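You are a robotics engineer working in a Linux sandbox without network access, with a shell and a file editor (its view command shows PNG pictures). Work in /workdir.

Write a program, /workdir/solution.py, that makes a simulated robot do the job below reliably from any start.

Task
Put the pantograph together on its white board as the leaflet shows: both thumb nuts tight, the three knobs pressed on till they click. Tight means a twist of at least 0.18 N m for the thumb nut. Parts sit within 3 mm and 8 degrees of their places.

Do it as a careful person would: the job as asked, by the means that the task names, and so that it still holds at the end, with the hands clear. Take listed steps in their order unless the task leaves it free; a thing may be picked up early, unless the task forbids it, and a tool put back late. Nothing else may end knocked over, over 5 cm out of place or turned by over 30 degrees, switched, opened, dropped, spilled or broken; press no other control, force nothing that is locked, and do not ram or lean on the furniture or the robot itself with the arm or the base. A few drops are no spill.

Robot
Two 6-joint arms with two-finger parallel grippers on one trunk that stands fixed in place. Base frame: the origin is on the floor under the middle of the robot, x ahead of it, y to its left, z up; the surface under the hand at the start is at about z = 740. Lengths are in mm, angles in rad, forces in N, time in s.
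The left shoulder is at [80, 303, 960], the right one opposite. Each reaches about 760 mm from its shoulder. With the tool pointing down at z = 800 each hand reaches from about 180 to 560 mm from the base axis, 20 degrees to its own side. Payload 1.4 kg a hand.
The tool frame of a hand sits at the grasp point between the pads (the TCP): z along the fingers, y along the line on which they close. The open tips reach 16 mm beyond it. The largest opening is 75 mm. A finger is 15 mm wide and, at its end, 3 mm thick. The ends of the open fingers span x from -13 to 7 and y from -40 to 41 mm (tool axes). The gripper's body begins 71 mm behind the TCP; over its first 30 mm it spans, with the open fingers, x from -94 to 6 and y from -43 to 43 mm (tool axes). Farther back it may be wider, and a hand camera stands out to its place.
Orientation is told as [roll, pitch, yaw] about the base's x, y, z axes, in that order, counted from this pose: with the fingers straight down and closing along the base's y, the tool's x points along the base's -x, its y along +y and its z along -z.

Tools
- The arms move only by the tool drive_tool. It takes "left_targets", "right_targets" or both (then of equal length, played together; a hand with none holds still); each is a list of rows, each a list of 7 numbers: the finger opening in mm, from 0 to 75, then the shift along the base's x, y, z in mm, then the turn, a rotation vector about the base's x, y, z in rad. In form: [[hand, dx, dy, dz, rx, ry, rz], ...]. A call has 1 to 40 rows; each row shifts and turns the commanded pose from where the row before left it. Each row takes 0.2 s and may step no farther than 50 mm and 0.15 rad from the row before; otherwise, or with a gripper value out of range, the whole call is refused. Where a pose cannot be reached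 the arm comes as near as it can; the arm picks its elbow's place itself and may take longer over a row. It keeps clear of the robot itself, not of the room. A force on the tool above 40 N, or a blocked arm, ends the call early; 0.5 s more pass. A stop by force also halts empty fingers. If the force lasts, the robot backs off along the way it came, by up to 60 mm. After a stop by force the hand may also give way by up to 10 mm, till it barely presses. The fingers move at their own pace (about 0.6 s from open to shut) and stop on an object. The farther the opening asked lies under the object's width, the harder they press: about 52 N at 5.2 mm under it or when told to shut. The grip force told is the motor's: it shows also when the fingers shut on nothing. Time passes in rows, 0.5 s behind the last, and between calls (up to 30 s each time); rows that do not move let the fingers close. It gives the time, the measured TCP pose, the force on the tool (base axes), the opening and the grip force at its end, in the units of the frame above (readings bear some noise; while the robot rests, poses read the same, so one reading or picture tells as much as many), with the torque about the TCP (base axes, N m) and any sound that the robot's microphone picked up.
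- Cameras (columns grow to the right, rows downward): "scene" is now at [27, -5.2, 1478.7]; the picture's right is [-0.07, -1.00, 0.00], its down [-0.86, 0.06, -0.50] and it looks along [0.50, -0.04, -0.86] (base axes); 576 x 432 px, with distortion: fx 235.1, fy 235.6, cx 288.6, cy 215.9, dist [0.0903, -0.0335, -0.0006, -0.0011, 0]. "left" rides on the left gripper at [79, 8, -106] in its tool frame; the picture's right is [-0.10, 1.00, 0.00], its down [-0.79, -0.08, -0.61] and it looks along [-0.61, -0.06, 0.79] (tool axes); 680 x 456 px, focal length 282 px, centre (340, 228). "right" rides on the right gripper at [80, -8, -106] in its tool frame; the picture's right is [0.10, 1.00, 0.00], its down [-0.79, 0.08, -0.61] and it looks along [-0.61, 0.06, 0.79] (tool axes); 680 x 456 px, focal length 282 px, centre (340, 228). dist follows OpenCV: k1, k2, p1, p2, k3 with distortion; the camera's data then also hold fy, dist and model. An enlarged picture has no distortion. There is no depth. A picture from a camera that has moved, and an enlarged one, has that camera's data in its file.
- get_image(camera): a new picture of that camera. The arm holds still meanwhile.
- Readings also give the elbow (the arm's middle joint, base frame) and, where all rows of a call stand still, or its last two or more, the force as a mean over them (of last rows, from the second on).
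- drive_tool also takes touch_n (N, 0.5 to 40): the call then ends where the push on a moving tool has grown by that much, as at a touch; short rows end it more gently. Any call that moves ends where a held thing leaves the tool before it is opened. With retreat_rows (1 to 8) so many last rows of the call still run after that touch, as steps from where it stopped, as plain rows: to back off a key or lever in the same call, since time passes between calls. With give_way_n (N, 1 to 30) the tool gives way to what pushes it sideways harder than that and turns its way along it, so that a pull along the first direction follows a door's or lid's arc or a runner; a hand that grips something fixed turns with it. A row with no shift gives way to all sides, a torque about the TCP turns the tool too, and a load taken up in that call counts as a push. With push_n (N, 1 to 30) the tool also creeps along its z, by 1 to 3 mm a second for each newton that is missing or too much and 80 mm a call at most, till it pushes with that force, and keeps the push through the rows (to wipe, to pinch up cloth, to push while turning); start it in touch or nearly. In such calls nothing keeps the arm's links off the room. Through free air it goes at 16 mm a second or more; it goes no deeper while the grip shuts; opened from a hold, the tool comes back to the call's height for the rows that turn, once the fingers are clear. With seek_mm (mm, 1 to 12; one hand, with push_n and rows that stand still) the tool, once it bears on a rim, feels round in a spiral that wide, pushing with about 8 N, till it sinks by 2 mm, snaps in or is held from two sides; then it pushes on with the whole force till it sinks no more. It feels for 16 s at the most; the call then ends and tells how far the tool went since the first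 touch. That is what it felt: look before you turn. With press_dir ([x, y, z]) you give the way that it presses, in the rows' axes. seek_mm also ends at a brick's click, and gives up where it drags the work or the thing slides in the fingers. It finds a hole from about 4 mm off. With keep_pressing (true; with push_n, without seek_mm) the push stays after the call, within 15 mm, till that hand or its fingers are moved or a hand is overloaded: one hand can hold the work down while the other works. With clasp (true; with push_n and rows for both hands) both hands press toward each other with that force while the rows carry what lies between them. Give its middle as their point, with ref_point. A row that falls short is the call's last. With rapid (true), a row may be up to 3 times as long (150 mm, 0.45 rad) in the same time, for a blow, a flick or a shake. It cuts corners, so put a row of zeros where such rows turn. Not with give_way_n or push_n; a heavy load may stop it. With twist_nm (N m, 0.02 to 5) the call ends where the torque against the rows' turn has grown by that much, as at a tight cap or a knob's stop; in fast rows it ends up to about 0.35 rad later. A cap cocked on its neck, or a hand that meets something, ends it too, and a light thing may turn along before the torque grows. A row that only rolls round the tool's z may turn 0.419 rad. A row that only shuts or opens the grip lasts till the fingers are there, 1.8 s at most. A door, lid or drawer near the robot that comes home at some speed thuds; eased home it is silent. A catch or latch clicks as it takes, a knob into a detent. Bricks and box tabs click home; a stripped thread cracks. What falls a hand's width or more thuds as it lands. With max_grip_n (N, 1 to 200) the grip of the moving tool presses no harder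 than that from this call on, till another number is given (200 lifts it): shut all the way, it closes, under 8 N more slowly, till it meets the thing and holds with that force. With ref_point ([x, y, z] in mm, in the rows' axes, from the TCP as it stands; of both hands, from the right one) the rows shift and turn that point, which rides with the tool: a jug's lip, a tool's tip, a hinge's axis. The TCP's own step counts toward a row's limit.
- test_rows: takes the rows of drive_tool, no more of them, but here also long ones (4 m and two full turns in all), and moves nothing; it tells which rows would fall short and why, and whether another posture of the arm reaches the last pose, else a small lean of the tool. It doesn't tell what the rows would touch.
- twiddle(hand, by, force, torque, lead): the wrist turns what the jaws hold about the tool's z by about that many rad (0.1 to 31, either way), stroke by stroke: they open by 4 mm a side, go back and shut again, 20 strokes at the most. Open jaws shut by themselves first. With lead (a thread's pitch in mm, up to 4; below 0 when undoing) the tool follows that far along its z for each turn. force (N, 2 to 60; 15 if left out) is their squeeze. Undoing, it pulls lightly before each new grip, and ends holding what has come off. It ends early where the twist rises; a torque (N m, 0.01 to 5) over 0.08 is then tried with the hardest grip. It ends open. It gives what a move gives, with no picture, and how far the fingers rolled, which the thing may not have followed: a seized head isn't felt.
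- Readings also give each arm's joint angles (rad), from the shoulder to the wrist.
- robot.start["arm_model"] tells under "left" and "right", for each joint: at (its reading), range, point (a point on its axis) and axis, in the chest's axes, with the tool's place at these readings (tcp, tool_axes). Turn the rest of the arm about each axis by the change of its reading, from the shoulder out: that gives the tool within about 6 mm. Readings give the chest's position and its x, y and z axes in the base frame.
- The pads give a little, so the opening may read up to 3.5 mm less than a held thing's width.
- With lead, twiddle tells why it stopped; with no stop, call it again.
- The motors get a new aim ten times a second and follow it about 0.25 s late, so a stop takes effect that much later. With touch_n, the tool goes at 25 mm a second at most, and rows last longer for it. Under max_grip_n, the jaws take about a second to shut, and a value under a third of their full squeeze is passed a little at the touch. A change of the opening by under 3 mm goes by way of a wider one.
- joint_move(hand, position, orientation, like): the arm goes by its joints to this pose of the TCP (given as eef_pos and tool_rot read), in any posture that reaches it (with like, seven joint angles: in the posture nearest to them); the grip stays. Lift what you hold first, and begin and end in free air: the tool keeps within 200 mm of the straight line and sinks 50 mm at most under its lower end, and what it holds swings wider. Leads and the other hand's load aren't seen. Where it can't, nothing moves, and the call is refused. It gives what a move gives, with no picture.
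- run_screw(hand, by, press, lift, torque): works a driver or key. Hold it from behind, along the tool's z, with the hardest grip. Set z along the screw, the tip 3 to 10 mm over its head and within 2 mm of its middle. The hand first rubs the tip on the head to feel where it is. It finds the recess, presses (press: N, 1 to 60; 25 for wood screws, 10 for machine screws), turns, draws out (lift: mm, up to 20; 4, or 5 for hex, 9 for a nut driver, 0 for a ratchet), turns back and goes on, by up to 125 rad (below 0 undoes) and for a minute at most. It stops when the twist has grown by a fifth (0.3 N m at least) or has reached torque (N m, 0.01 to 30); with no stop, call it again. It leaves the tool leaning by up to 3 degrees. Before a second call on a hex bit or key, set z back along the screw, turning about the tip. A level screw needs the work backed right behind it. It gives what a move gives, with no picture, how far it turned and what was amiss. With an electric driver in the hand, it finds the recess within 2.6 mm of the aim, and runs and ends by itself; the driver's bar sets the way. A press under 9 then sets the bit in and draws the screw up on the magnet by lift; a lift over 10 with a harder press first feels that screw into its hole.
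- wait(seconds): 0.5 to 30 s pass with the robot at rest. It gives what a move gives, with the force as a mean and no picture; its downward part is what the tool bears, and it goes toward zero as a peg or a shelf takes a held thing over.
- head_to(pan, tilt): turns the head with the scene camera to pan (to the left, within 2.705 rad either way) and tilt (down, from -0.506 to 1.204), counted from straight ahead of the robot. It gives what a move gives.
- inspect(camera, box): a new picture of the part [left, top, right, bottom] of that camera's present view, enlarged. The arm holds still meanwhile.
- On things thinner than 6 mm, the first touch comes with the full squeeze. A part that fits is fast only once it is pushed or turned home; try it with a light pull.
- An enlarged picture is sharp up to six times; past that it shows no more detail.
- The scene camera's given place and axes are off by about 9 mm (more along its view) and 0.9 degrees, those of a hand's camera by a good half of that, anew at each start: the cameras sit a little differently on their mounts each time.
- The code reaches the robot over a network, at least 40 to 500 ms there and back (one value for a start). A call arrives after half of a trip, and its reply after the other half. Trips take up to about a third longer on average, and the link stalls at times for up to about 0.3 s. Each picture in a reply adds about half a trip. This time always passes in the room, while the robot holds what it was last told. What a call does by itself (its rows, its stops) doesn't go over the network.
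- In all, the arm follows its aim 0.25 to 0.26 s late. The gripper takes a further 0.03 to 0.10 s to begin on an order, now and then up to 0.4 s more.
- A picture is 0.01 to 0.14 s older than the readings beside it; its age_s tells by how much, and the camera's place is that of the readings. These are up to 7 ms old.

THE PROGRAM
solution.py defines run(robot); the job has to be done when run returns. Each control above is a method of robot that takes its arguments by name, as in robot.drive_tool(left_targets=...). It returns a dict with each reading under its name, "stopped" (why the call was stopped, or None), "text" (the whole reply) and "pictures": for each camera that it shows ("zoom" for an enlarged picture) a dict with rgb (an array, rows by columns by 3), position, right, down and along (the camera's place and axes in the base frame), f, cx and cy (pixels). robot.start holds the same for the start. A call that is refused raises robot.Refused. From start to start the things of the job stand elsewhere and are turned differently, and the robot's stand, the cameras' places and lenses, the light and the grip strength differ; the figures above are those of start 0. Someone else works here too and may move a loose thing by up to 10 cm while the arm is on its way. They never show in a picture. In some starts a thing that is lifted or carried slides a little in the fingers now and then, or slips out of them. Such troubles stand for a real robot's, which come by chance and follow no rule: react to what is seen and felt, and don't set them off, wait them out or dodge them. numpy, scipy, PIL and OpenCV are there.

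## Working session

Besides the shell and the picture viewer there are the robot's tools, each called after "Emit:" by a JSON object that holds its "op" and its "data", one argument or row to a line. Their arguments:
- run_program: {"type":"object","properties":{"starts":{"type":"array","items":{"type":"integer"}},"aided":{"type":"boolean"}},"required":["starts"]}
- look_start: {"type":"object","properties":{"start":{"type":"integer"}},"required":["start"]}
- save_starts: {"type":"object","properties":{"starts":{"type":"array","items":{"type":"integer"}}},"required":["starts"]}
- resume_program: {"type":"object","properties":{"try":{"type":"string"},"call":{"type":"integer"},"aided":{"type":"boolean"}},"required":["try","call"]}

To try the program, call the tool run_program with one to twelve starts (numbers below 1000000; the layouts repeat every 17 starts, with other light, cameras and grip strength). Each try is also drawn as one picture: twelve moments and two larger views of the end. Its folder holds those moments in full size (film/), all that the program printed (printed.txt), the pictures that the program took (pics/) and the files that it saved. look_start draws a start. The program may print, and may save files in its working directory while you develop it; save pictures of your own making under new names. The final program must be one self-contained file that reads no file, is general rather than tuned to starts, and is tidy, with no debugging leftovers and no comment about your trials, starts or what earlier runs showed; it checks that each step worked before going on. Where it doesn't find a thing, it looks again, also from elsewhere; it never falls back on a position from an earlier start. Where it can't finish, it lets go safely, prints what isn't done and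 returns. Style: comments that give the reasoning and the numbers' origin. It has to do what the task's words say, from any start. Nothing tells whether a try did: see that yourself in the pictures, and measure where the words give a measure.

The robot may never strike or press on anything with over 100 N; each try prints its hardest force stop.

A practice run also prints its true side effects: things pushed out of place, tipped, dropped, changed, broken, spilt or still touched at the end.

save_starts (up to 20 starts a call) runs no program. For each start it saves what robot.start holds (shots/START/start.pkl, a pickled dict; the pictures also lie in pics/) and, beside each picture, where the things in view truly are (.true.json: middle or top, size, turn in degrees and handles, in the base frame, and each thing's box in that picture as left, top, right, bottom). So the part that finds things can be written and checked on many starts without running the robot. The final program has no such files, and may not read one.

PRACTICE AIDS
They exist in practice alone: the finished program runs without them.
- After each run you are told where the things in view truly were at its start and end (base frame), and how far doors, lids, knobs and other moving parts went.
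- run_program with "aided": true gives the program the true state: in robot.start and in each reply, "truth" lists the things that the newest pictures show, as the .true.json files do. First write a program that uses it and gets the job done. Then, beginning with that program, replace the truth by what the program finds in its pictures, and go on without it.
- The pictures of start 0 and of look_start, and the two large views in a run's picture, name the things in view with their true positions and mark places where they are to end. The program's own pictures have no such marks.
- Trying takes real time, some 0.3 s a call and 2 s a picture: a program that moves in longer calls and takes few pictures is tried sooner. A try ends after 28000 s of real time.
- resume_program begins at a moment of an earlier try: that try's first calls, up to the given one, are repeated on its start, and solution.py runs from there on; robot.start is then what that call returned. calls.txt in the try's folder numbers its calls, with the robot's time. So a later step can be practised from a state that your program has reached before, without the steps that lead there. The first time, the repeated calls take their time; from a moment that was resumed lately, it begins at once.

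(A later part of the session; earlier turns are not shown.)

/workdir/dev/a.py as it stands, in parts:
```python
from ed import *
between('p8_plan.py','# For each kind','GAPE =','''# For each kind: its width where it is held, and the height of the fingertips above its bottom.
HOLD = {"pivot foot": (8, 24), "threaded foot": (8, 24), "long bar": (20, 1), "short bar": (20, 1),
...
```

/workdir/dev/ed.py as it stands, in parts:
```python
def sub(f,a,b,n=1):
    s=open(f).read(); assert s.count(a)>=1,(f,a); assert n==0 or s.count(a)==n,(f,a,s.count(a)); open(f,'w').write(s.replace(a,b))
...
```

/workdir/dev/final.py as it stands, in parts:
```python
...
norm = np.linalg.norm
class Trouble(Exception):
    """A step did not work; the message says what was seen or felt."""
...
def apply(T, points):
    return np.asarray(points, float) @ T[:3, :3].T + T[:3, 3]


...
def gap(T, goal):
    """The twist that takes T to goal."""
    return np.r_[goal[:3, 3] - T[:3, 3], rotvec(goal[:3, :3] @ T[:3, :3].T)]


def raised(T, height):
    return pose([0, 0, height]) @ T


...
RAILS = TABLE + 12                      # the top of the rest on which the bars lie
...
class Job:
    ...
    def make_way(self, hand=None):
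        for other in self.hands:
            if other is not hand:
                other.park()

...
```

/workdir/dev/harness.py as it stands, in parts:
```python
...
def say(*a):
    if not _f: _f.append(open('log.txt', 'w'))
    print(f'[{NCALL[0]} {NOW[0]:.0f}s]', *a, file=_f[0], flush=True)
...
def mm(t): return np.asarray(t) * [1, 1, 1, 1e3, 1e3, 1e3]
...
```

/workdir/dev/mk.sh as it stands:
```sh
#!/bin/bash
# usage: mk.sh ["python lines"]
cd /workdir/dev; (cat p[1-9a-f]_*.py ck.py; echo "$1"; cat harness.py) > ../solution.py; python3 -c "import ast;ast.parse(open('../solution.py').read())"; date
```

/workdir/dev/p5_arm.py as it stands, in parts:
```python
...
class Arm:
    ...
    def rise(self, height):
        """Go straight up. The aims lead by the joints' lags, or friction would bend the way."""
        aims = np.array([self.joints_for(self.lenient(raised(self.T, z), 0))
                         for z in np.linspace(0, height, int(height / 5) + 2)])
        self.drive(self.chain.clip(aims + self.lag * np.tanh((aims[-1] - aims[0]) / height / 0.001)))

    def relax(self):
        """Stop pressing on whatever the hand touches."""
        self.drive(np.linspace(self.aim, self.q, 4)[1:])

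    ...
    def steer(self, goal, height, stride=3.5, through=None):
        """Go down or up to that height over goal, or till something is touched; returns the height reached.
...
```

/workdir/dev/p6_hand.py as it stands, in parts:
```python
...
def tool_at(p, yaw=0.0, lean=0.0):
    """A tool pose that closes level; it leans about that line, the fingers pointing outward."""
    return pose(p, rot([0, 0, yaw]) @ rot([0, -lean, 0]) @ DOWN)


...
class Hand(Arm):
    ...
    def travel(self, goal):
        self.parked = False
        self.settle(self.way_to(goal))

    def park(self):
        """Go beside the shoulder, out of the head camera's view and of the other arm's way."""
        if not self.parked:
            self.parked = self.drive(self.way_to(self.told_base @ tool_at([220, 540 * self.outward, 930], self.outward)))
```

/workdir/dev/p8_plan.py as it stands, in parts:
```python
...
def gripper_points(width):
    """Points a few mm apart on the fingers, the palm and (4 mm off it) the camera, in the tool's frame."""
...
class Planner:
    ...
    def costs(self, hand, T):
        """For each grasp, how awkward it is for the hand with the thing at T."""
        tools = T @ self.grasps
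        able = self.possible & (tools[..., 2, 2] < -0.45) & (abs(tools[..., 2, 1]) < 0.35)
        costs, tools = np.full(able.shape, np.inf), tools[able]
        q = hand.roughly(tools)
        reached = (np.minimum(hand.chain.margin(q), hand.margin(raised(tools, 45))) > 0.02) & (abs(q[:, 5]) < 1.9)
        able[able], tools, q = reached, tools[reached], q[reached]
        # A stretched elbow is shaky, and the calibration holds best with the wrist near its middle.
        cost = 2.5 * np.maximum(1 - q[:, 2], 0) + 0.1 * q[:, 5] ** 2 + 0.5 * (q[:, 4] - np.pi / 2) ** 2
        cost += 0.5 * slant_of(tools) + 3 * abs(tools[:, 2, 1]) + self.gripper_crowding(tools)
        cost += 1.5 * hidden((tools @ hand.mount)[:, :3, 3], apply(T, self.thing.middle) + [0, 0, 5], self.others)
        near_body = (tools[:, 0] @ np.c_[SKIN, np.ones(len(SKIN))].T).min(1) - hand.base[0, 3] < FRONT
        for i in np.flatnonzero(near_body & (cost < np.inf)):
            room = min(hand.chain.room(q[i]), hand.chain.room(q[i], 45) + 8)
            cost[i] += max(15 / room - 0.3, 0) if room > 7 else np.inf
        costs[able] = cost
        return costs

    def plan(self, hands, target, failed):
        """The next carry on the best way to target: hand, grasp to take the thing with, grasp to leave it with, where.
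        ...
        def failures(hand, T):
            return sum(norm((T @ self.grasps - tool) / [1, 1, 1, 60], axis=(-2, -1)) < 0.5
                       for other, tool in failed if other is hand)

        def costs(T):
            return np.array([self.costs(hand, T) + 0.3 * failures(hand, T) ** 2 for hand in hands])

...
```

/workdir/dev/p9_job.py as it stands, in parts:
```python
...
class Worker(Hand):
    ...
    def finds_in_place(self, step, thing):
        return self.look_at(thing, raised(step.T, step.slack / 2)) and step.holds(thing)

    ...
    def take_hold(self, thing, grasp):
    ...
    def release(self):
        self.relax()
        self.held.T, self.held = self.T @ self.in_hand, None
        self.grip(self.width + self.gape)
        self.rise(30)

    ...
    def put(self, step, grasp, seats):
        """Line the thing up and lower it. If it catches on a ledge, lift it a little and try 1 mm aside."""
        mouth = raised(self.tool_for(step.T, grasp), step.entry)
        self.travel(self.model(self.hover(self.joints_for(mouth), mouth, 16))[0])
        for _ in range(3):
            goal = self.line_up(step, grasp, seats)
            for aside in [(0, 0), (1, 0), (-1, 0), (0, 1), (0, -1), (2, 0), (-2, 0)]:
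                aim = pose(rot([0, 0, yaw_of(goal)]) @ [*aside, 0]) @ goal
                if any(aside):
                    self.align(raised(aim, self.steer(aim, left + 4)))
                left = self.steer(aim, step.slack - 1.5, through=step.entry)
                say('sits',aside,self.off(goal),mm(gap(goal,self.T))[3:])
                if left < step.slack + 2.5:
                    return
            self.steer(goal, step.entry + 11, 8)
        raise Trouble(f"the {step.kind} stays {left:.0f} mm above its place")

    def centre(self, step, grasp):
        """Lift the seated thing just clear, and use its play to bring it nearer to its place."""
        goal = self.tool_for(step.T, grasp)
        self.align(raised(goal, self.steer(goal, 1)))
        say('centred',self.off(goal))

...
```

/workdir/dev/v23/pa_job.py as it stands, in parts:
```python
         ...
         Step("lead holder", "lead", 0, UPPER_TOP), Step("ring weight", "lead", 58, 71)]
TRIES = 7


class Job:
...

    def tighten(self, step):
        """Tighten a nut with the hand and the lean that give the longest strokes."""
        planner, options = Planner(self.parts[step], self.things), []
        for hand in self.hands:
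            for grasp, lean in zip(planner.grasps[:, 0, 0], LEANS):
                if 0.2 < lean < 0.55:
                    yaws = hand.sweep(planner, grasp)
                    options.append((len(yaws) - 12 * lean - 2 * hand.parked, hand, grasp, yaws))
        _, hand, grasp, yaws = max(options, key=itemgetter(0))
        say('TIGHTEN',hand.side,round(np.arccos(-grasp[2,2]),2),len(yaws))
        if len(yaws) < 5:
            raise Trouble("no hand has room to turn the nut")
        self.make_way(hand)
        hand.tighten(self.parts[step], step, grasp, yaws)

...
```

```bash
cd /workdir/dev; ./mk.sh "LAY=[(13,)]; SKIP=(8,9,10,11,12)"; tail -3 ../solution.py
```

```text
    try: _run(Spy(robot))
    except Exception: say(traceback.format_exc()); print(traceback.format_exc()[-300:])
    say('real', time.time() - t, 'cpu', time.process_time() - c)
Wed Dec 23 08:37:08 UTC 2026
```

Emit:
{"op": "run_program", "data": {
  "starts": [124,126,128,130,132,135],
  "aided": true
}}

```text
start 124: the program ran to its end; ended at 1175 s after 741 calls; force stops 0; side effects: none; picture: runs/026_start124/film.png
truly, at the start (base frame, mm): threaded foot middle [355.0, -338.0, 765.0], turned -62.0 degrees; threaded foot middle [527.0, -433.0, 765.0], turned -166.0 degrees; pivot foot middle [680.0, -234.0, 765.0], turned -5.0 degrees; pivot foot middle [442.0, -297.0, 765.0], turned 150.0 degrees; long bar middle [506.0, 344.0, 756.0], turned 26.0 degrees; short bar middle [484.0, 391.0, 756.0], turned 26.0 degrees; long bar middle [461.0, 438.0, 756.0], turned 26.0 degrees; short bar middle [439.0, 485.0, 756.0], turned 26.0 degrees; lead holder middle [623.0, -367.0, 782.0], turned -64.0 degrees; ring weight middle [411.0, -232.0, 745.0], turned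 131.0 degrees; thumb nut middle [469.0, -415.0, 748.0], turned 115.0 degrees; thumb nut middle [305.0, -206.0, 748.0], turned 161.0 degrees; pivot knob middle [305.0, -377.0, 749.0], turned -144.0 degrees; pivot knob middle [541.0, -195.0, 749.0], turned -33.0 degrees; anchor knob middle [398.0, -293.0, 749.0], turned -179.0 degrees; bar rest middle [472.0, 414.0, 746.0], turned -64.0 degrees
truly, at the end (base frame, mm): threaded foot middle [453.0, 118.0, 779.0], turned 0.0 degrees; threaded foot middle [453.0, -37.0, 779.0], turned -90.0 degrees; pivot foot middle [547.0, 40.0, 779.0], turned 0.0 degrees; pivot foot middle [360.0, 40.0, 779.0], turned 180.0 degrees; long bar middle [454.0, 118.0, 779.0], turned -39.0 degrees; short bar middle [407.0, 1.0, 778.0], turned -40.0 degrees; long bar middle [453.0, -37.0, 787.0], turned 39.0 degrees; short bar middle [407.0, 79.0, 787.0], turned 40.0 degrees; ring weight middle [357.0, -117.0, 816.0], turned 162.0 degrees; thumb nut middle [469.0, -415.0, 748.0], turned 115.0 degrees; thumb nut middle [305.0, -206.0, 748.0], turned 161.0 degrees; pivot knob middle [305.0, -377.0, 749.0], turned -144.0 degrees; pivot knob middle [551.0, -194.0, 749.0], turned -34.0 degrees; anchor knob middle [398.0, -293.0, 749.0], turned -179.0 degrees; brass collar middle [367.0, 720.0, 744.0], turned 63.0 degrees; bar rest middle [472.0, 415.0, 746.0], turned -64.0 degrees
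Trouble: the ring weight is not where it was.
The pantograph is put together.

start 126: the program ran to its end; ended at 1509 s after 863 calls; force stops 0; side effects: none; picture: runs/026_start126/film.png
truly, at the start (base frame, mm): threaded foot middle [528.0, -73.0, 765.0], turned 18.0 degrees; threaded foot middle [229.0, -279.0, 765.0], turned 154.0 degrees; pivot foot middle [500.0, -257.0, 765.0], turned -134.0 degrees; pivot foot middle [343.0, -326.0, 765.0], turned 73.0 degrees; long bar middle [350.0, 411.0, 756.0], turned -11.0 degrees; short bar middle [359.0, 462.0, 756.0], turned -11.0 degrees; long bar middle [369.0, 513.0, 756.0], turned -11.0 degrees; short bar middle [379.0, 564.0, 756.0], turned -11.0 degrees; lead holder middle [422.0, -268.0, 782.0], turned -104.0 degrees; ring weight middle [343.0, -91.0, 745.0], turned -156.0 degrees; thumb nut middle [528.0, -23.0, 748.0], turned -130.0 degrees; thumb nut middle [236.0, -114.0, 748.0], turned -145.0 degrees; pivot knob middle [331.0, -172.0, 749.0], turned 42.0 degrees; pivot knob middle [577.0, -44.0, 749.0], turned 34.0 degrees; anchor knob middle [420.0, -162.0, 749.0], turned -112.0 degrees; pantograph board middle [347.0, 140.0, 767.0], turned -90.0 degrees
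truly, at the end (base frame, mm): threaded foot middle [353.0, 218.0, 779.0], turned 0.0 degrees; pivot foot middle [259.0, 140.0, 779.0], turned -180.0 degrees; long bar middle [354.0, 218.0, 779.0], turned -39.0 degrees; short bar middle [307.0, 102.0, 778.0], turned -39.0 degrees; long bar middle [354.0, 62.0, 787.0], turned 39.0 degrees; short bar middle [307.0, 179.0, 787.0], turned 40.0 degrees; lead holder middle [259.0, -15.0, 789.0], turned 109.0 degrees; ring weight middle [258.0, -15.0, 817.0], turned -177.0 degrees; thumb nut middle [528.0, -23.0, 748.0], turned -130.0 degrees; thumb nut middle [236.0, -114.0, 748.0], turned -145.0 degrees; pivot knob middle [331.0, -172.0, 749.0], turned 42.0 degrees; pivot knob middle [577.0, -44.0, 749.0], turned 34.0 degrees; anchor knob middle [420.0, -162.0, 749.0], turned -112.0 degrees; bar rest middle [365.0, 487.0, 746.0], turned -100.0 degrees; holder block middle [422.0, -268.0, 762.0], turned -104.0 degrees; pantograph board middle [347.0, 140.0, 767.0], turned -90.0 degrees
Trouble: the fingers stopped 10 mm too high at the lead holder.
Trouble: the fingers stopped 11 mm too high at the lead holder.
Trouble: the fingers stopped 9 mm too high at the lead holder.
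Trouble: the lead holder is not seen in its place.
The pantograph is put together.

start 128: the program ran to its end; ended at 818 s after 557 calls; force stops 0; side effects: none; picture: runs/026_start128/film.png
truly, at the start (base frame, mm): threaded foot middle [297.0, -447.0, 765.0], turned 175.0 degrees; threaded foot middle [309.0, -251.0, 765.0], turned 49.0 degrees; pivot foot middle [357.0, -445.0, 765.0], turned -103.0 degrees; pivot foot middle [199.0, -239.0, 765.0], turned -4.0 degrees; long bar middle [323.0, 262.0, 756.0], turned -19.0 degrees; short bar middle [340.0, 311.0, 756.0], turned -19.0 degrees; long bar middle [357.0, 360.0, 756.0], turned -19.0 degrees; short bar middle [374.0, 410.0, 756.0], turned -19.0 degrees; lead holder middle [325.0, -341.0, 782.0], turned -89.0 degrees; ring weight middle [402.0, -378.0, 745.0], turned 31.0 degrees; thumb nut middle [598.0, -238.0, 748.0], turned 134.0 degrees; thumb nut middle [489.0, -366.0, 748.0], turned -47.0 degrees; pivot knob middle [403.0, -267.0, 749.0], turned -105.0 degrees; pivot knob middle [205.0, -354.0, 749.0], turned 12.0 degrees; anchor knob middle [516.0, -189.0, 749.0], turned 76.0 degrees; holder block middle [325.0, -341.0, 762.0], turned -89.0 degrees
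truly, at the end (base frame, mm): threaded foot middle [354.0, -88.0, 779.0], turned -90.0 degrees; pivot foot middle [259.0, -10.0, 779.0], turned 0.0 degrees; long bar middle [353.0, 68.0, 779.0], turned -40.0 degrees; short bar middle [306.0, -49.0, 778.0], turned -39.0 degrees; long bar middle [354.0, -88.0, 787.0], turned -140.0 degrees; short bar middle [307.0, 28.0, 787.0], turned 39.0 degrees; lead holder middle [260.0, -166.0, 789.0], turned -30.0 degrees; ring weight middle [260.0, -166.0, 817.0], turned 85.0 degrees; thumb nut middle [598.0, -238.0, 748.0], turned 134.0 degrees; thumb nut middle [489.0, -366.0, 748.0], turned -47.0 degrees; pivot knob middle [403.0, -267.0, 749.0], turned -105.0 degrees; pivot knob middle [205.0, -354.0, 749.0], turned 12.0 degrees; anchor knob middle [516.0, -189.0, 749.0], turned 76.0 degrees; brass collar middle [267.0, 670.0, 744.0], turned 63.0 degrees; top handle middle [377.0, 660.0, 773.0], turned 90.0 degrees; holder block middle [325.0, -341.0, 762.0], turned -89.0 degrees
The pantograph is put together.

start 130: the program ran to its end; ended at 2348 s after 1205 calls; force stops 0; side effects: none; picture: runs/026_start130/film.png
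truly, at the start (base frame, mm): threaded foot middle [529.0, -334.0, 765.0], turned 88.0 degrees; threaded foot middle [188.0, -237.0, 765.0], turned -99.0 degrees; pivot foot middle [279.0, -290.0, 765.0], turned 109.0 degrees; pivot foot middle [283.0, -353.0, 765.0], turned -109.0 degrees; long bar middle [375.0, 385.0, 756.0], turned 14.0 degrees; short bar middle [362.0, 436.0, 756.0], turned 14.0 degrees; long bar middle [350.0, 487.0, 756.0], turned 14.0 degrees; short bar middle [338.0, 537.0, 756.0], turned 14.0 degrees; lead holder middle [403.0, -230.0, 782.0], turned -114.0 degrees; ring weight middle [523.0, -113.0, 745.0], turned -136.0 degrees; thumb nut middle [345.0, -156.0, 748.0], turned -37.0 degrees; thumb nut middle [473.0, -316.0, 748.0], turned 85.0 degrees; pivot knob middle [405.0, -168.0, 749.0], turned 179.0 degrees; pivot knob middle [534.0, -263.0, 749.0], turned -45.0 degrees; anchor knob middle [420.0, -300.0, 749.0], turned 85.0 degrees; holder block middle [403.0, -230.0, 762.0], turned -114.0 degrees
truly, at the end (base frame, mm): threaded foot middle [354.0, 168.0, 779.0], turned 0.0 degrees; pivot foot middle [447.0, 90.0, 779.0], turned 90.0 degrees; pivot foot middle [259.0, 90.0, 779.0], turned 0.0 degrees; long bar middle [353.0, 168.0, 779.0], turned -40.0 degrees; short bar middle [306.0, 52.0, 778.0], turned -40.0 degrees; long bar middle [353.0, 13.0, 787.0], turned 40.0 degrees; short bar middle [307.0, 129.0, 788.0], turned 39.0 degrees; lead holder middle [450.0, 171.0, 762.0], turned 179.0 degrees; ring weight middle [523.0, -113.0, 745.0], turned -136.0 degrees; thumb nut middle [345.0, -156.0, 748.0], turned -37.0 degrees; thumb nut middle [473.0, -316.0, 748.0], turned 85.0 degrees; pivot knob middle [405.0,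 -168.0, 749.0], turned 179.0 degrees; pivot knob middle [534.0, -263.0, 749.0], turned -45.0 degrees; anchor knob middle [420.0, -300.0, 749.0], turned 85.0 degrees; bar rest middle [357.0, 459.0, 746.0], turned -76.0 degrees; top handle middle [377.0, 760.0, 773.0], turned 90.0 degrees
Trouble: the fingers stopped 10 mm too high at the lead holder.
Trouble: the fingers stopped 12 mm too high at the lead holder.
Trouble: the fingers stopped 12 mm too high at the lead holder.
Trouble: the fingers stopped 11 mm too high at the lead holder.
Trouble: the fingers stopped 12 mm too high at the lead holder.
Trouble: the fingers stopped 10 mm too high at the lead holder.
Trouble: the lead holder stays 3 mm above its place.
Not done: lead holder (lead); ring weight (lead).

start 132: the program ran to its end; ended at 967 s after 560 calls; force stops 0; side effects: none; picture: runs/026_start132/film.png
truly, at the start (base frame, mm): threaded foot middle [345.0, -332.0, 765.0], turned -10.0 degrees; threaded foot middle [569.0, -324.0, 765.0], turned 62.0 degrees; pivot foot middle [306.0, -233.0, 765.0], turned -138.0 degrees; pivot foot middle [260.0, -240.0, 765.0], turned 80.0 degrees; long bar middle [396.0, 332.0, 756.0], turned 5.0 degrees; short bar middle [391.0, 384.0, 756.0], turned 5.0 degrees; long bar middle [387.0, 436.0, 756.0], turned 5.0 degrees; short bar middle [382.0, 487.0, 756.0], turned 5.0 degrees; lead holder middle [441.0, -281.0, 782.0], turned -62.0 degrees; ring weight middle [498.0, -423.0, 745.0], turned -100.0 degrees; thumb nut middle [645.0, -318.0, 748.0], turned 155.0 degrees; thumb nut middle [255.0, -409.0, 748.0], turned -132.0 degrees; pivot knob middle [512.0, -260.0, 749.0], turned -130.0 degrees; pivot knob middle [386.0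, -240.0, 749.0], turned 1.0 degrees; anchor knob middle [254.0, -309.0, 749.0], turned -165.0 degrees; holder block middle [441.0, -281.0, 762.0], turned -62.0 degrees
truly, at the end (base frame, mm): threaded foot middle [404.0, 117.0, 779.0], turned 90.0 degrees; threaded foot middle [403.0, -37.0, 779.0], turned 90.0 degrees; pivot foot middle [498.0, 40.0, 779.0], turned -180.0 degrees; pivot foot middle [309.0, 40.0, 779.0], turned 90.0 degrees; long bar middle [404.0, 117.0, 778.0], turned -39.0 degrees; short bar middle [356.0, 2.0, 778.0], turned -39.0 degrees; long bar middle [403.0, -37.0, 787.0], turned 39.0 degrees; short bar middle [357.0, 78.0, 787.0], turned 40.0 degrees; ring weight middle [309.0, -116.0, 817.0], turned -38.0 degrees; thumb nut middle [645.0, -318.0, 748.0], turned 155.0 degrees; thumb nut middle [255.0, -409.0, 748.0], turned -132.0 degrees; pivot knob middle [512.0, -260.0, 749.0], turned -130.0 degrees; pivot knob middle [386.0, -240.0, 749.0], turned 1.0 degrees; anchor knob middle [254.0, -309.0, 749.0], turned -165.0 degrees; brass collar middle [317.0, 720.0, 744.0], turned 63.0 degrees; bar rest middle [389.0, 410.0, 746.0], turned -85.0 degrees
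The pantograph is put together.

start 135: the program ran to its end; ended at 1641 s after 823 calls; force stops 0; side effects: none; picture: runs/026_start135/film.png
truly, at the start (base frame, mm): threaded foot middle [366.0, -342.0, 765.0], turned 41.0 degrees; threaded foot middle [318.0, -216.0, 765.0], turned 126.0 degrees; pivot foot middle [508.0, -273.0, 765.0], turned 132.0 degrees; pivot foot middle [380.0, -287.0, 765.0], turned -12.0 degrees; long bar middle [468.0, 383.0, 756.0], turned 28.0 degrees; short bar middle [444.0, 429.0, 756.0], turned 28.0 degrees; long bar middle [420.0, 475.0, 756.0], turned 28.0 degrees; short bar middle [395.0, 521.0, 756.0], turned 28.0 degrees; lead holder middle [437.0, -328.0, 782.0], turned -76.0 degrees; ring weight middle [674.0, -101.0, 745.0], turned -45.0 degrees; thumb nut middle [742.0, -251.0, 748.0], turned 170.0 degrees; thumb nut middle [420.0, -231.0, 748.0], turned 13.0 degrees; pivot knob middle [437.0, -144.0, 749.0], turned 75.0 degrees; pivot knob middle [317.0, -283.0, 749.0], turned -4.0 degrees; anchor knob middle [532.0, -193.0, 749.0], turned -161.0 degrees; bar rest middle [432.0, 452.0, 746.0], turned -62.0 degrees
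truly, at the end (base frame, mm): threaded foot middle [453.0, 13.0, 779.0], turned 90.0 degrees; threaded foot middle [454.0, 167.0, 779.0], turned 180.0 degrees; pivot foot middle [548.0, 90.0, 779.0], turned 180.0 degrees; pivot foot middle [360.0, 90.0, 779.0], turned 0.0 degrees; long bar middle [454.0, 168.0, 779.0], turned -39.0 degrees; short bar middle [407.0, 52.0, 778.0], turned -39.0 degrees; long bar middle [454.0, 13.0, 787.0], turned 39.0 degrees; short bar middle [407.0, 129.0, 788.0], turned 39.0 degrees; lead holder middle [342.0, 169.0, 762.0], turned 90.0 degrees; ring weight middle [674.0, -101.0, 745.0], turned -45.0 degrees; thumb nut middle [742.0, -251.0, 748.0], turned 170.0 degrees; thumb nut middle [420.0, -231.0, 748.0], turned 13.0 degrees; pivot knob middle [437.0, -144.0, 749.0], turned 75.0 degrees; pivot knob middle [317.0, -283.0, 749.0], turned -4.0 degrees; anchor knob middle [532.0, -193.0, 749.0], turned -161.0 degrees; bar rest middle [432.0, 452.0, 746.0], turned -62.0 degrees
Trouble: the fingers stopped 15 mm too high at the lead holder.
Trouble: the fingers stopped 16 mm too high at the lead holder.
Trouble: the fingers stopped 9 mm too high at the lead holder.
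Trouble: the fingers stopped 9 mm too high at the lead holder.
Trouble: the fingers stopped 9 mm too high at the lead holder.
Trouble: the way is out of the right arm's reach.
Trouble: the way is out of the right arm's reach.
Not done: lead holder (lead); ring weight (lead).
```

```bash
cd /workdir/dev; ./lg 26 130 440 1205 "confirm\|cand \|check\|examine\|STATE\|NOT IN\|] st \|sight" | cut -c1-150 | head -70; echo; ./lg 26 135 440 830 "confirm\|cand \|check\|examine\|STATE\|NOT IN\|] st \|sight" | cut -c1-150 | head -50
```

```text
[440] PLAN long bar left [ 3.7 397.7 2.1] [ 6.4 -77.8 29. ] 16.0 (1.7, 0.22, 0) [0.2 0.2] [ 1.9 -0.3] [1.6 1.4]
[450] at grasp [-1. -1.5 -2. ] [-12.7 3.6 0.6]
[456] measure [0.91] 293 [ 0.1 0.2 -0.6 -11.6 4.2 5.6] 19.1
[456] seat right 0.0 0 [ 0.5 0.9 -1.2]
[456] seat far 0.0 0 [ 0.6 0.7 -0. ]
[456] aside [ 0.6 -0.8 4.2] [ 2.4 3.5 -24.8 28.1 4.1 0.3]
[459] measure [0.92] 293 [-0.1 0. 0.2 -7.6 -1. 1.5] 19.1
[459] seat right 0.0 0 [ 0.5 0.9 -1.2]
[459] seat far 0.0 0 [ 0.6 0.7 -0. ]
[459] aside [ 0. 1.2 -1.2] [ -0.1 10.4 -13.4 15.4 4.8 -1. ]
[461] align [5. 4.5 1.7]
[472] sits (0, 0) [ 0.5 -0.4 -0. ] [16. 19.8 -0. ]
[484] LAY lead holder [109.2 -95.5 0. ] [-0.4 -0.9 0. ]
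[484] PLAN lead holder right [ 56.8 -320.8 27.2] [125. -63.7 8. ] 16.0 (2.3, -0.98, 0) [-1. 0.6] [1.9 1.2] [ 1.7 -0.5]
[509] at grasp [-0.4 -0.3 -0.2] [ 43. -39.2 -2.2]
[528] set down [ 0.5 1.4 -1.5]
[531] LAY lead holder [ 103.9 -289.2 0. ] [-0.6 0.8 0. ]
[531] PLAN lead holder right [110.3 -93.3 8. ] [ 126.1 -317. -6. ] 16.0 (0.9, -1.14, 0) [0.4 0.4] [ 1.5 -0.5] [1.8 1.2]
[557] at grasp [0.5 1.4 1.3] [10.7 3.3 0.3]
[573] set down [-0.1 0.3 -3.2]
[576] LAID
[583] forget holder block [ 56.8 -320.8 7.7]
[596] PLAN lead holder left [ 99.9 -284.9 -6. ] [ 6. 124.5 8. ] 16.0 (6.3, -0.9, 0) [0.7 0.7] [1. 0.] [ 2.2 -1.7]
[610] at grasp [ 1.6 -2. 0.4] [-4.6 4. -2. ]
[625] set down [ 0.9 0.1 -0.3]
[628] PLAN lead holder left [ 6.1 163.3 8. ] [ -88. -155.6 0. ] 16.0 (3.9, 0.82, 0) [-0.8 0.8] [2. 1.] [ 2.2 -0.7]
[638] at grasp [ 0.2 -0.1 10.4] [-12.8 26.6 8.1]
[638] TROUBLE the fingers stopped 10 mm too high at the lead holder
[664] PLAN lead holder left [ 1.6 163.9 8. ] [ -88. -155.6 0. ] 16.0 (4.2, 0.82, 0) [-0.8 0.8] [2. 1.] [ 2.2 -0.7]
[673] at grasp [ 0.4 0.1 11.6] [-14.7 13.4 2.3]
[673] TROUBLE the fingers stopped 12 mm too high at the lead holder
[699] PLAN lead holder left [ 1.6 163.9 8. ] [ -88. -155.6 0. ] 16.0 (5.1, 0.82, 0) [-0.8 0.8] [2. 1.] [ 2.2 -0.7]
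[715] at grasp [-0.6 -0.5 11.7] [-17.8 7.1 2.4]
[715] TROUBLE the fingers stopped 12 mm too high at the lead holder
[741] PLAN lead holder left [ 1.6 163.9 8. ] [105. 124.5 8. ] 16.0 (5.6, -1.38, 0) [0.2 0.2] [ 2.3 -1.4] [ 1.7 -1.5]
[751] at grasp [-0.7 0.3 -0.4] [-1.1 5.4 -0.9]
[767] set down [ 0.6 0.1 -2.3]
[770] PLAN lead holder left [105.9 159.2 8. ] [ -88. -155.6 0. ] 16.0 (3.9, 0.82, 0) [-0.8 0.8] [1.5 1.2] [ 2.2 -0.7]
[782] at grasp [ 1.6 0.1 10.6] [-13.4 14.3 0.8]
[782] TROUBLE the fingers stopped 11 mm too high at the lead holder
[808] PLAN lead holder left [108.8 161.2 8. ] [ -88. -155.6 0. ] 16.0 (4.2, 0.82, 0) [-0.7 0.8] [1.5 1.2] [ 2.2 -0.7]
[817] at grasp [-0.2 -0.4 11.8] [-28.3 10.4 2. ]
[817] TROUBLE the fingers stopped 12 mm too high at the lead holder
[843] PLAN lead holder left [108.9 160.5 8. ] [ -88. -155.6 0. ] 16.0 (5.1, 0.82, 0) [-0.7 0.8] [1.5 1.2] [ 2.2 -0.7]
[854] at grasp [ 0.7 0. 10.1] [-9.1 21. 6.5]
[854] TROUBLE the fingers stopped 10 mm too high at the lead holder
[880] PLAN lead holder left [109.1 160.4 8. ] [105. 44.5 8. ] 16.0 (6.4, -1.38, 0) [0.2 0.2] [ 1.7 -1.5] [ 1.7 -1.3]
[892] at grasp [ 0.4 -0.4 -0.2] [ 0.9 -3.6 -2.6]
[908] set down [-0.9 0.2 -2.1]
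[911] PLAN lead holder left [104.1 81. 8. ] [ -88. -155.6 0. ] 16.0 (4.8, 0.9, 0) [-0.7 0.9] [1.7 1.5] [ 2.1 -0.9]
[923] at grasp [ 0.6 -0.6 2.8] [-12.1 1.4 -2.8]
[930] measure [0.71, 0.72] 354 [ 1.1 -0.1 -0.8 1.6 21.2 -0.3] 14.7
[930] seat lead 1.0 214 [ 1.1 -2.8 3.1]
[930] aside [-0.3 4.7 3. ] [ 4.1 -17.1 -7.2 43. 21. -13.7]
[933] measure [0.7, 0.71] 355 [-0.1 0.1 0. -1.6 -4.2 0.7] 14.7
[933] seat lead 1.0 219 [ 1.1 -2.7 3.4]
[933] aside [-0.3 0.3 -0.2] [-1.5 0.3 1.7 -1.3 -3.2 0.6]
[933] align [1.5]
[949] sits (0, 0) [-0.6 -2. 2.6] [12.6 23.4 -4.3]
[953] align [5.2 3.5 1.6]
[957] sits (1, 0) [ 0.8 -0.9 2.9] [18.3 18.7 -0.1]
[960] align [6.5 3.9 1.3]
[964] sits (-1, 0) [ 0.3 -2.8 2.6] [ 7.4 26.6 -2.9]
[970] align [13.3 4.3 3.2 10.8]
[974] sits (0, 1) [-0.7 -1.4 2.8] [13.6 26.3 -4.2]
[976] align [1.7]
[980] sits (0, -1) [ 1.1 -2.6 2.7] [ 9.7 21.2 -3.4]
[986] align [8. 4. 3.7 4. ]
[990] sits (2, 0) [0.2 0.5 2.5] [23.3 18.1 -1.6]
[993] align [1.7]

[448] LAY lead holder [ 24.3 -269.2 0. ] [-0.8 -0.6 0. ]
[448] PLAN lead holder right [ -9.9 -419.2 27.7] [ 53.8 -249.4 -6. ] 16.0 (2.1, -0.98, 0) [-1. 0.6] [1.2 0.7] [ 2.2 -0.3]
[459] at grasp [-0.2 1.1 -0.1] [ 22.6 -40.8 3.7]
[477] set down [-0.6 -0.3 -1.2]
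[480] LAY lead holder [-104.5 -103.5 0. ] [-1. 0.2 0. ]
[480] PLAN lead holder right [ 24.5 -268.3 -6. ] [ -69.9 -111.3 8. ] 16.0 (0.3, -1.42, 0) [0.2 0.2] [ 1.6 -0.3] [1.7 1.1]
[489] at grasp [-1.2 -0.5 0.2] [9.7 3. 0.9]
[507] set down [ 1.3 0.7 -2.3]
[510] LAID
[520] PLAN lead holder right [-100.3 -99.6 8.4] [ -88. -155.6 0. ] 16.0 (4.1, 0.86, 0) [-0.7 0.9] [ 2. -1.7] [ 2.6 -0.1]
[545] at grasp [ 0.4 1. 15.1] [21.2 19. -1.6]
[545] TROUBLE the fingers stopped 15 mm too high at the lead holder
[567] PLAN lead holder right [-100.3 -99.7 8.4] [ -88. -155.6 0. ] 16.0 (4.4, 0.86, 0) [-0.7 0.9] [ 2. -1.7] [ 2.6 -0.1]
[589] at grasp [ 0.4 -1.5 16. ] [ 8.4 19.4 -0.7]
[589] TROUBLE the fingers stopped 16 mm too high at the lead holder
[610] PLAN lead holder left [-100.5 -100. 8.4] [ 6. 124.5 8. ] 16.0 (5.1, -1.42, 0) [0.2 0.2] [1.6 0.6] [ 1.7 -1.4]
[620] at grasp [-0.8 0.9 -0.2] [ 3.3 -3.8 -2.2]
[638] set down [-2.5 0.8 -0.8]
[641] PLAN lead holder left [ 3.2 159.3 8. ] [ -88. -155.6 0. ] 16.0 (3.6, 0.82, 0) [-0.8 0.8] [1.6 1.2] [2.1 0. ]
[652] at grasp [-0.3 -0.7 9.5] [-1.9 19.5 4.1]
[652] TROUBLE the fingers stopped 9 mm too high at the lead holder
[678] PLAN lead holder left [ 3.1 160.1 8. ] [ -88. -155.6 0. ] 16.0 (3.9, 0.82, 0) [-0.7 0.8] [1.5 1.2] [2.1 0. ]
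[687] at grasp [-0.3 -0.3 9.2] [-4.3 18.7 0.6]
[687] TROUBLE the fingers stopped 9 mm too high at the lead holder
[713] PLAN lead holder left [ 3.2 160.1 8. ] [ -88. -155.6 0. ] 16.0 (4.8, 0.82, 0) [-0.7 0.8] [1.5 1.2] [2.1 0. ]
[730] at grasp [-0.1 -0.3 9.5] [ 5.3 19. 2.1]
[730] TROUBLE the fingers stopped 9 mm too high at the lead holder
[756] PLAN lead holder left [ 3.8 160.1 8. ] [-69.5 80. 8. ] 16.0 (5.4, -1.42, 0) [0.1 0.2] [ 1.7 -1.4] [2.2 0.4]
[766] at grasp [-0.7 -0.1 -0.8] [ 0.1 5.2 -1.2]
[781] set down [ 0.5 -0.4 -3. ]
[784] PLAN lead holder right [-104.7 79.3 8. ] [ -88. -155.6 0. ] 16.0 (3.9, 0.82, 0) [-0.8 0.8] [ 1.3 -1.8] [ 2.6 -0.1]
[787] SHORT row 5 (row 5: the arm would meet the robot's body; short by 6.0 mm and 0.017 rad)
[787] TROUBLE the way is out of the right arm's reach
[815] PLAN lead holder right [-105. 79.6 8. ] [ -88. -155.6 0. ] 16.0 (4.1, 0.82, 0) [-0.7 0.8] [ 1.3 -1.8] [ 2.6 -0.1]
[818] SHORT row 5 (row 5: the arm would meet the robot's body; short by 7.0 mm and 0.017 rad)
[818] TROUBLE the way is out of the right arm's reach
[823] real 1666.3589749336243 cpu 282.564938905
```

```bash
cd /workdir/dev; cat mk.sh; cat > /tmp/probe.py <<'E'
def _probe(job,step):
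    h=job.hands[1]; job.make_way(h)
    for op in (32,):
      h.opening=op
      for lean in (0.2,-0.2,-0.35,-0.45,-0.55,-0.65,-0.75,-0.9,-1.05):
        try:
            T=tool_at([-30,-150,0],0,lean); pts=apply(T,gripper_points(op)); T=raised(T,-pts[:,2].min())
            h.travel(raised(T,35)); z=h.steer(T,-12,4)
            T1=h.T; say('PROBE',op,lean,round(z,1),'normal',T1[2,:3]*1000,'height',round(T1[2,3],1),gripper_points(op)[pts[:,2].argmin()])
            h.relax(); h.rise(40)
        except Trouble as t: say('T',t)
    h.park(); raise Halt
Job.do=_probe
E
./mk.sh "$(cat /tmp/probe.py)"
```

```text
#!/bin/bash
# usage: mk.sh ["python lines"]
cd /workdir/dev; (cat p[1-9a-f]_*.py ck.py; echo "$1"; cat harness.py) > ../solution.py; python3 -c "import ast;ast.parse(open('../solution.py').read())"; date
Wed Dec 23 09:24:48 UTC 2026
```

Emit:
{"op": "run_program", "data": {
  "starts": [128],
  "aided": true
}}

```text
start 128: the program ran to its end; ended at 269 s after 142 calls; force stops 0; side effects: none; picture: runs/027_start128/film.png
truly, at the start (base frame, mm): threaded foot middle [297.0, -447.0, 765.0], turned 175.0 degrees; threaded foot middle [309.0, -251.0, 765.0], turned 49.0 degrees; pivot foot middle [357.0, -445.0, 765.0], turned -103.0 degrees; pivot foot middle [199.0, -239.0, 765.0], turned -4.0 degrees; long bar middle [323.0, 262.0, 756.0], turned -19.0 degrees; short bar middle [340.0, 311.0, 756.0], turned -19.0 degrees; long bar middle [357.0, 360.0, 756.0], turned -19.0 degrees; short bar middle [374.0, 410.0, 756.0], turned -19.0 degrees; lead holder middle [325.0, -341.0, 782.0], turned -89.0 degrees; ring weight middle [402.0, -378.0, 745.0], turned 31.0 degrees; thumb nut middle [598.0, -238.0, 748.0], turned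 134.0 degrees; thumb nut middle [489.0, -366.0, 748.0], turned -47.0 degrees; pivot knob middle [403.0, -267.0, 749.0], turned -105.0 degrees; pivot knob middle [205.0, -354.0, 749.0], turned 12.0 degrees; anchor knob middle [516.0, -189.0, 749.0], turned 76.0 degrees; holder block middle [325.0, -341.0, 762.0], turned -89.0 degrees
truly, at the end (base frame, mm): threaded foot middle [297.0, -447.0, 765.0], turned 175.0 degrees; threaded foot middle [309.0, -251.0, 765.0], turned 49.0 degrees; pivot foot middle [357.0, -445.0, 765.0], turned -103.0 degrees; pivot foot middle [199.0, -239.0, 765.0], turned -4.0 degrees; long bar middle [323.0, 262.0, 756.0], turned -19.0 degrees; short bar middle [340.0, 311.0, 756.0], turned -19.0 degrees; long bar middle [357.0, 360.0, 756.0], turned -19.0 degrees; short bar middle [374.0, 410.0, 756.0], turned -19.0 degrees; lead holder middle [325.0, -341.0, 782.0], turned -89.0 degrees; ring weight middle [402.0, -378.0, 745.0], turned 31.0 degrees; thumb nut middle [598.0, -238.0, 748.0], turned 134.0 degrees; thumb nut middle [489.0, -366.0, 748.0], turned -47.0 degrees; pivot knob middle [403.0, -267.0, 749.0], turned -105.0 degrees; pivot knob middle [205.0, -354.0, 749.0], turned 12.0 degrees; anchor knob middle [516.0, -189.0, 749.0], turned 76.0 degrees; brass collar middle [267.0, 670.0, 744.0], turned 63.0 degrees
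Not done: pivot foot (far); pivot foot (near); threaded foot (left); threaded foot (right); long bar (anchor, left, far); short bar (near, right); short bar (near, left); long bar (lead, right, far); thumb nut (left); thumb nut (right); anchor knob (anchor); pivot knob (far); pivot knob (near); lead holder (lead); ring weight (lead).
```

```bash
cd /workdir/dev; grep -h "PROBE\|\] T \|STOP\|SHORT" ../runs/027*/log.txt | cut -c1-200
```

```text
[72 158s] PROBE 32 0.2 1.2 normal [-169.1  -23.6 -985.3] height 17.8 [  4.5 -16.   16. ]
[85 179s] PROBE 32 -0.2 0.2 normal [ 218.3  -10.7 -975.8] height 17.0 [ -6. -16.  16.]
[98 198s] PROBE 32 -0.35 -0.0 normal [ 353.    -2.6 -935.6] height 17.0 [ -6. -16.  16.]
[112 219s] PROBE 32 -0.45 0.3 normal [ 456.1  -14.4 -889.8] height 17.2 [ -6. -16.  16.]
[125 239s] PROBE 32 -0.55 0.1 normal [ 535.9   -6.9 -844.2] height 16.8 [ -6. -16.  16.]
[139 260s] PROBE 32 -0.65 -3.7 normal [ 606.5    2.  -795.1] height 16.1 [-96. -56. -48.]
[141 264s] T the right arm cannot reach [ -30. -150.   65.]
[141 264s] T the right arm cannot reach [ -30. -150.   80.]
[141 264s] T the right arm cannot reach [ -30. -150.   94.]
```

```bash
cd /workdir/dev; ./lg 26 124 560 745 "confirm\|cand \|examine\|STATE\|NOT IN\|] st \|align\|aside" | cut -c1-150 | tail -42; echo; ./lg 25 128 1290 1380 "confirm\|cand \|examine\|STATE\|NOT IN\|] st \|align\|aside" | cut -c1-150 | tail -24; cat fin.py
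```

```text
[564] sight lead holder 0.68 464 [-1.6 -1.4 -2.4] -0.01
[574] sight lead holder 0.64 456 [-0.2 0.8 -0.1] 0.0
[579] at grasp [0.4 1.2 0.6] [18.3 -1.7 0.6]
[603] set down [ 0.2 1.2 -2.4]
[606] PLAN lead holder right [ 105.6 -159.5 8. ] [ -88. -155.6 0. ] 16.0 (3.8, 0.82, 0) [-0.8 0.8] [1.1 1.6] [ 2.7 -0.1]
[617] sight lead holder 0.68 456 [-1.6 -2.2 -3.9] -0.0
[627] sight lead holder 0.66 438 [ 0.3 1.8 -0. ] 0.0
[632] at grasp [0.1 1. 2. ] [29.4 -0.4 0.9]
[640] measure [0.71, 0.58] 353 [ -1.2 0.5 1.5 -5.2 -20.8 1.7] 14.8
[640] seat lead 0.87 369 [ 0.8 2.8 -0.5]
[643] measure [0.77, 0.77] 350 [-0.3 0.2 0.2 -3.4 -4.8 1.5] 14.8
[643] seat lead 0.84 338 [ 0.9 3. -0.5]
[658] sits (0, 0) [ 1.5 -0.1 -0.8] [-20. 36.1 -1.3]
[663] check lead holder 0.77 418 [ 1. 0. -0.3 -21.8 26.6 0. ]
[670] forget pivot knob [ 94.5 -235.8 -5.2]
[670] PLAN ring weight right [ -36. -272.9 -9.1] [ -88. -155.6 58. ] 16.0 (1.5, 0.22, 0) [0.2 0.2] [2. 0.] [2. 0.]
[673] sight ring weight 0.94 468 [-0.7 -1.3 -1. ] -0.05
[676] sight ring weight 0.11 468 [ 2.2 -1. 0.1] 0.0
[676] TROUBLE the ring weight is not where it was
[686] forget pivot knob [ 106. -235.4 -6.1]
[689] check ring weight 0.31 401 [ 2.4 -2.3 -10.1 -5.5 10.7 0. ]
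[692] check ring weight 0.33 438 [ -3.6 7.5 -1.5 -12. -20.2 0. ]
[695] PLAN ring weight right [ 8.5 -318.9 -8.9] [ -88. -155.6 58. ] 16.0 (1.5, 0.22, 0) [0.2 0.2] [1.8 0.1] [2. 0.]
[698] sight ring weight 0.95 468 [-1.1 -3. -1.5] 0.06
[701] sight ring weight 0.97 468 [0.2 0.8 0.8] 0.01
[704] at grasp [-0.4 0.5 0.2] [ 8.1 -5.4 1.1]
[710] measure [0.96] 351 [ 0.2 0.2 0.2 5.9 6.9 -0.3] 24.2
[710] seat lead 0.72 353 [ 2.5 1.5 -0.4]
[713] measure [0.97] 351 [ 0.1 -0. -0.1 0.7 0.7 0.1] 24.2
[713] seat lead 0.78 336 [ 2.6 1.6 -0.4]
[723] sits (0, 0) [ 0.6 -0.4 -1.3] [-10.9 16.5 2.2]
[729] centred [ 0.3 -0.2 3.5]
[734] check ring weight 0.89 453 [ -1.5 -0.7 -1.1 23.5 -49.6 0. ]
[741] forget pivot knob [ 106. -235.4 -6. ]
[741] real 1197.9873533248901 cpu 99.27990388900001

[1292] measure [0.8] 322 [ -0.2 -0. 0.4 -0.7 -10.7 -0.8] 14.8
[1292] seat lead 0.92 398 [-1.1 2.1 -0.2]
[1302] measure [0.82] 322 [ 0.1 0.1 -0.2 -1.6 3.2 -0. ] 14.8
[1302] seat lead 0.91 402 [-1. 2. -0.1]
[1321] sits (0, 0) [-1.3 1.1 0.5] [-2.7 55.1 -2. ]
[1326] check lead holder 0.81 379 [ -0.7 2.2 0.2 -18.9 -0.6 0. ]
[1333] PLAN ring weight right [ 55.3 -368.9 -9.1] [ -88. -155.6 58. ] 16.0 (1.6, 0.22, 0) [0.2 0.2] [ 2. -0.1] [ 2.4 -0.2]
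[1336] sight ring weight 0.95 468 [-3.8 -1.9 -1.8] -0.09
[1339] sight ring weight 0.96 468 [0.4 1.3 0.8] -0.01
[1342] at grasp [-0.5 0.6 0.4] [ 6.3 -6.5 0.8]
[1348] measure [0.91] 346 [-0.5 -0.1 -0.3 13.4 0.6 -0.9] 24.2
[1348] seat lead 0.81 341 [-1. 2.8 0. ]
[1351] measure [0.93] 346 [-0.1 0.1 0.1 -4.6 -1. 0.4] 24.2
[1351] seat lead 0.83 336 [-0.8 2.9 -0. ]
[1361] sits (0, 0) [ 1.2 1.2 -0.2] [-11.6 22.5 -0.2]
[1365] centred [0.4 0.4 2.7]
[1370] check ring weight 0.95 430 [ -1.5 2.9 -0.3 -16.2 -7.4 0. ]
[1377] real 2980.9267106056213 cpu 191.143452424
from g0 import *
import re
for d in sorted(glob.glob(f'/workdir/runs/0{sys.argv[1]}*')):
    L=load(d); N=np.r_[JOINT['lead'],0]
    F=[e for e in L if e['what']=='fit' and e['support']>.5 and len(e['pics'])==2]
    def last(kind,by,z):
        c=[e for e in F if e['kind']==kind and e['by']==by]
        if not c: return None
        T=c[-1]['T']
        P=[apply(T,[x,0,z])-N for x in ((-HOLE_PITCH,HOLE_PITCH) if 'bar' in kind else (0,))]
        return min(P,key=norm)[:2]
    tr=[t for e in L if e['what']=='call' for t in e['r'].get('truth') or []]
    g=lambda k:np.array([t for t in tr if t['name']==k][-1]['centre'][:2])
    print(d[-2:],'bar',last('long bar','look_at',9),last('long bar','target',9),'lead',last('lead holder','look_at',63),last('lead holder','target',63),'ring',last('ring weight','look_at',5),'true',g('lead holder')-g('anchor knob')+[0,311.3],g('ring weight')-g('anchor knob')+[0,311.3],[t for t in tr if t['name']=='lead holder'][-1].get('tilt'))
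```

```bash
cd /workdir/dev; sed -i 's/^    print(d\[-2:\]/    if last("ring weight","look_at",5) is not None: print(d[-3:]/' fin.py; python3 fin.py 25 | cut -c1-170; python3 fin.py 22 | cut -c1-170;  python3 fin.py 21 | cut -c1-170
```

```text
116 bar [ 1.  -0.2] [ 0.9 -0.1] lead [0.7 0.1] [0.4 0.8] ring [-0.2 -1.1] true [1.  0.3] [ 0.  -0.7] 1
126 bar [-0.3  0.8] [-1.   0.2] lead [-0.9  0.7] [-1.1  0.6] ring [0.1 0.6] true [0.  1.3] [0.  1.3] 0
127 bar [ 1.3 -0.3] [0.6 0.1] lead [1.  1.2] [1.4 0.3] ring [ 0.6 -0.5] true [1.  0.3] [1.  0.3] 0
128 bar [ 1.  -0.2] [-1.  2.] lead [-0.7  3.4] [-0.8  2.8] ring [-1.5  3. ] true [-1.   2.3] [-2.   3.3] 1
129 bar [ 1.2 -1.2] [0.7 1.5] lead [1.2 1.7] [-0.  1.] ring [-1. -1.] true [-1.   1.3] [-1.   0.3] 1
131 bar [ 1.2 -0.2] [-1.1  1.1] lead [-1.4  2.4] [-1.   2.3] ring [-0.8  0.6] true [-1.   2.3] [-1.   1.3] 1
137 bar [ 1.3 -0.5] [-1.4  1.2] lead [-1.4  0.7] [-1.5  0.6] ring [ 0.  -0.4] true [-1.   1.3] [0.  0.3] 1
100 bar [ 0.4 -1.1] [-0.1  1. ] lead [ 0.  -0.1] [ 0.  -0.2] ring [1.5 0.3] true [0.  0.3] [1.  1.3] 1
101 bar [ 0.2 -0.8] [0.1 1.3] lead [0.6 0.3] [0.7 0.4] ring [-0.  -0.6] true [0.  1.3] [0.  0.3] 1
102 bar [-0.5  1.2] [ 1.  -0.1] lead [ 1.6 -1. ] [ 1.6 -0.9] ring [-0.4  0.2] true [0.  0.3] [-1.   1.3] 1
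103 bar [0.7 2.7] [0.1 0.1] lead [ 0.2 -0.4] [ 0.3 -0.3] ring [-0.1  0.5] true [0.  0.3] [0.  1.3] 0
104 bar [ 1.9 -1.3] [0.3 0.7] lead [ 0.6 -0.3] [ 0.6 -0.3] ring [ 0.2 -0.1] true [0.  0.3] [0.  0.3] 1
105 bar [1.3 0.2] [-0.2  0.1] lead [ 0.7 -0.1] [ 0.8 -0.2] ring [1.3 0.5] true [1.  0.3] [1.  1.3] 1
106 bar [0.1 0.6] [-0.1  1.9] lead [-0.1  1.3] [-0.2  1.3] ring [0.3 0.8] true [0.  2.3] [0.  1.3] 1
107 bar [0.4 0.7] [1.3 1.2] lead [0.8 0.7] [0.7 0.7] ring [-0.5  0.5] true [0.  1.3] [-1.   1.3] 1
108 bar [ 1.7 -0.6] [0.4 1.3] lead [0.2 0.9] [0.1 0.8] ring [ 0.2 -0.3] true [0.  1.3] [0.  0.3] 0
109 bar [0.3 0.3] [-0.5  2.1] lead [-0.4  1.4] [-0.3  1.5] ring [-1.5  0.2] true [0.  1.3] [-1.   1.3] 1
110 bar [ 0.5 -0.1] [0.1 1. ] lead [1.1 0. ] [ 1.1 -0.1] ring [1.9 0.5] true [1.  1.3] [2.  1.3] 1
111 bar [ 0.4 -0. ] [-1.1  2.1] lead [-0.2  1.5] [-0.2  1.4] ring [0.1 0.8] true [-1.   2.3] [0.  1.3] 0
t18 bar [0.7 0.3] [ 0.6 -0.3] lead [ 0.9 -0.8] [ 0.9 -0.8] ring [ 1.4 -0.4] true [1.  0.3] [2.  0.3] 0
t22 bar [1.6 0.6] [1.  0.4] lead [ 1.2 -0.4] [ 0.9 -0.5] ring [ 0.7 -1.1] true [1.  0.3] [ 0.  -0.7] 1
t23 bar [ 0.7 -0.9] [0.5 1.9] lead [0.7 0.8] [0.5 0.7] ring [1.  0.5] true [1.  2.3] [1.  1.3] 1
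t29 bar [-0.   0.9] [0.1 0.8] lead [0.9 0.4] [0.8 0.2] ring [1.4 0.7] true [1.  1.3] [1.  1.3] 1
t33 bar [ 0.9 -0.1] [-0.   0.8] lead [ 0.5 -0.3] [ 0.8 -0.2] ring [ 0.7 -0.7] true [1.  0.3] [1.  0.3] 0
t34 bar [ 0.8 -0.1] [ 0.4 -0.4] lead [ 0.4 -0.3] [ 0.3 -0.3] ring [1.9 0. ] true [1.  1.3] [2.  1.3] 1
t37 bar [1.2 0. ] [-0.1  1.4] lead [0.3 0.7] [0.5 0.8] ring [-1.1  0.5] true [0.  1.3] [-1.   1.3] 1
t41 bar [0.1 0.8] [-0.2  1.3] lead [-0.4  1.1] [-0.3  1.2] ring [0.2 1.2] true [0.  2.3] [0.  2.3] 1
t42 bar [ 0.9 -0.6] [-1.1  1.3] lead [-0.5  1. ] [-0.5  1.1] ring [0.5 0.9] true [0.  2.3] [1.  2.3] 1
t44 bar [ 1.7 -1. ] [0.1 1.3] lead [0.4 0.7] [0.5 0.8] ring [1.1 1.1] true [0.  1.3] [1.  1.3] 0
t47 bar [0.8 0.3] [-0.2  2.1] lead [-0.4  0.9] [-0.3  0.8] ring [0.3 1. ] true [0.  2.3] [0.  1.3] 0
t49 bar [ 0.9 -1.3] [0.1 0.6] lead [ 0.9 -0.7] [ 0.8 -0.7] ring [2.  0.5] true [1.  0.3] [2.  1.3] 1
```

```bash
cd /workdir/dev; python3 - <<'E'
from ed import *
sub('pa_job.py','''    def tighten(self, step):
''','''    def centre_again(self, step):
        """Ease the ring toward its place till it is well within the 3 mm. It leans on with the lead holder."""
        ring = self.parts[step]
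        for _ in range(3):
            if norm(gap(step.T, ring.T)[:2]) < CENTRED:
                return
            hand, grasp, _, _ = self.plan(ring, step.T)
            hand.take_hold(ring, grasp)
            hand.centre(step, grasp)
            hand.release()
            if not hand.finds_in_place(step, ring):
                raise Trouble(f"the {step.kind} is not seen in its place")
        if norm(gap(step.T, ring.T)[:2]) > 3:
            raise Trouble(f"the {step.kind} stays more than 3 mm beside its place")

    def tighten(self, step):
''')
sub('pa_job.py','TRIES = 7\n','''TRIES = 9               # for one step
CENTRED = 2.1           # the 3 mm that are allowed, less twice the camera's doubt
''')
sub('p8_plan.py','0.3 * failures(hand, T) ** 2','0.6 * failures(hand, T) ** 2')
sub('p8_plan.py','''        costs, tools = np.full(able.shape''','''        heels = tools @ [-96, 0, -48, 1]
        able &= (heels[..., 2] > RAILS) | (heels[..., 1] < 195)     # the bars' rest, left of the board, is not in the map
        costs, tools = np.full(able.shape''')
sub('p9_job.py','''                if left < step.slack + 2.5:
''','''                if left < step.slack + (6 if step.kind == "lead holder" else 2.5):      # a shank has no ledge
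''')
E
python3 mkfinal.py; ./mk.sh "LAY=[(13,)]; SKIP=(10,11,12); CENTRED=1.0"
```

```text
never read: {'centre_again', '_'}
1935 lines
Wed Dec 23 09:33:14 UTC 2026
```

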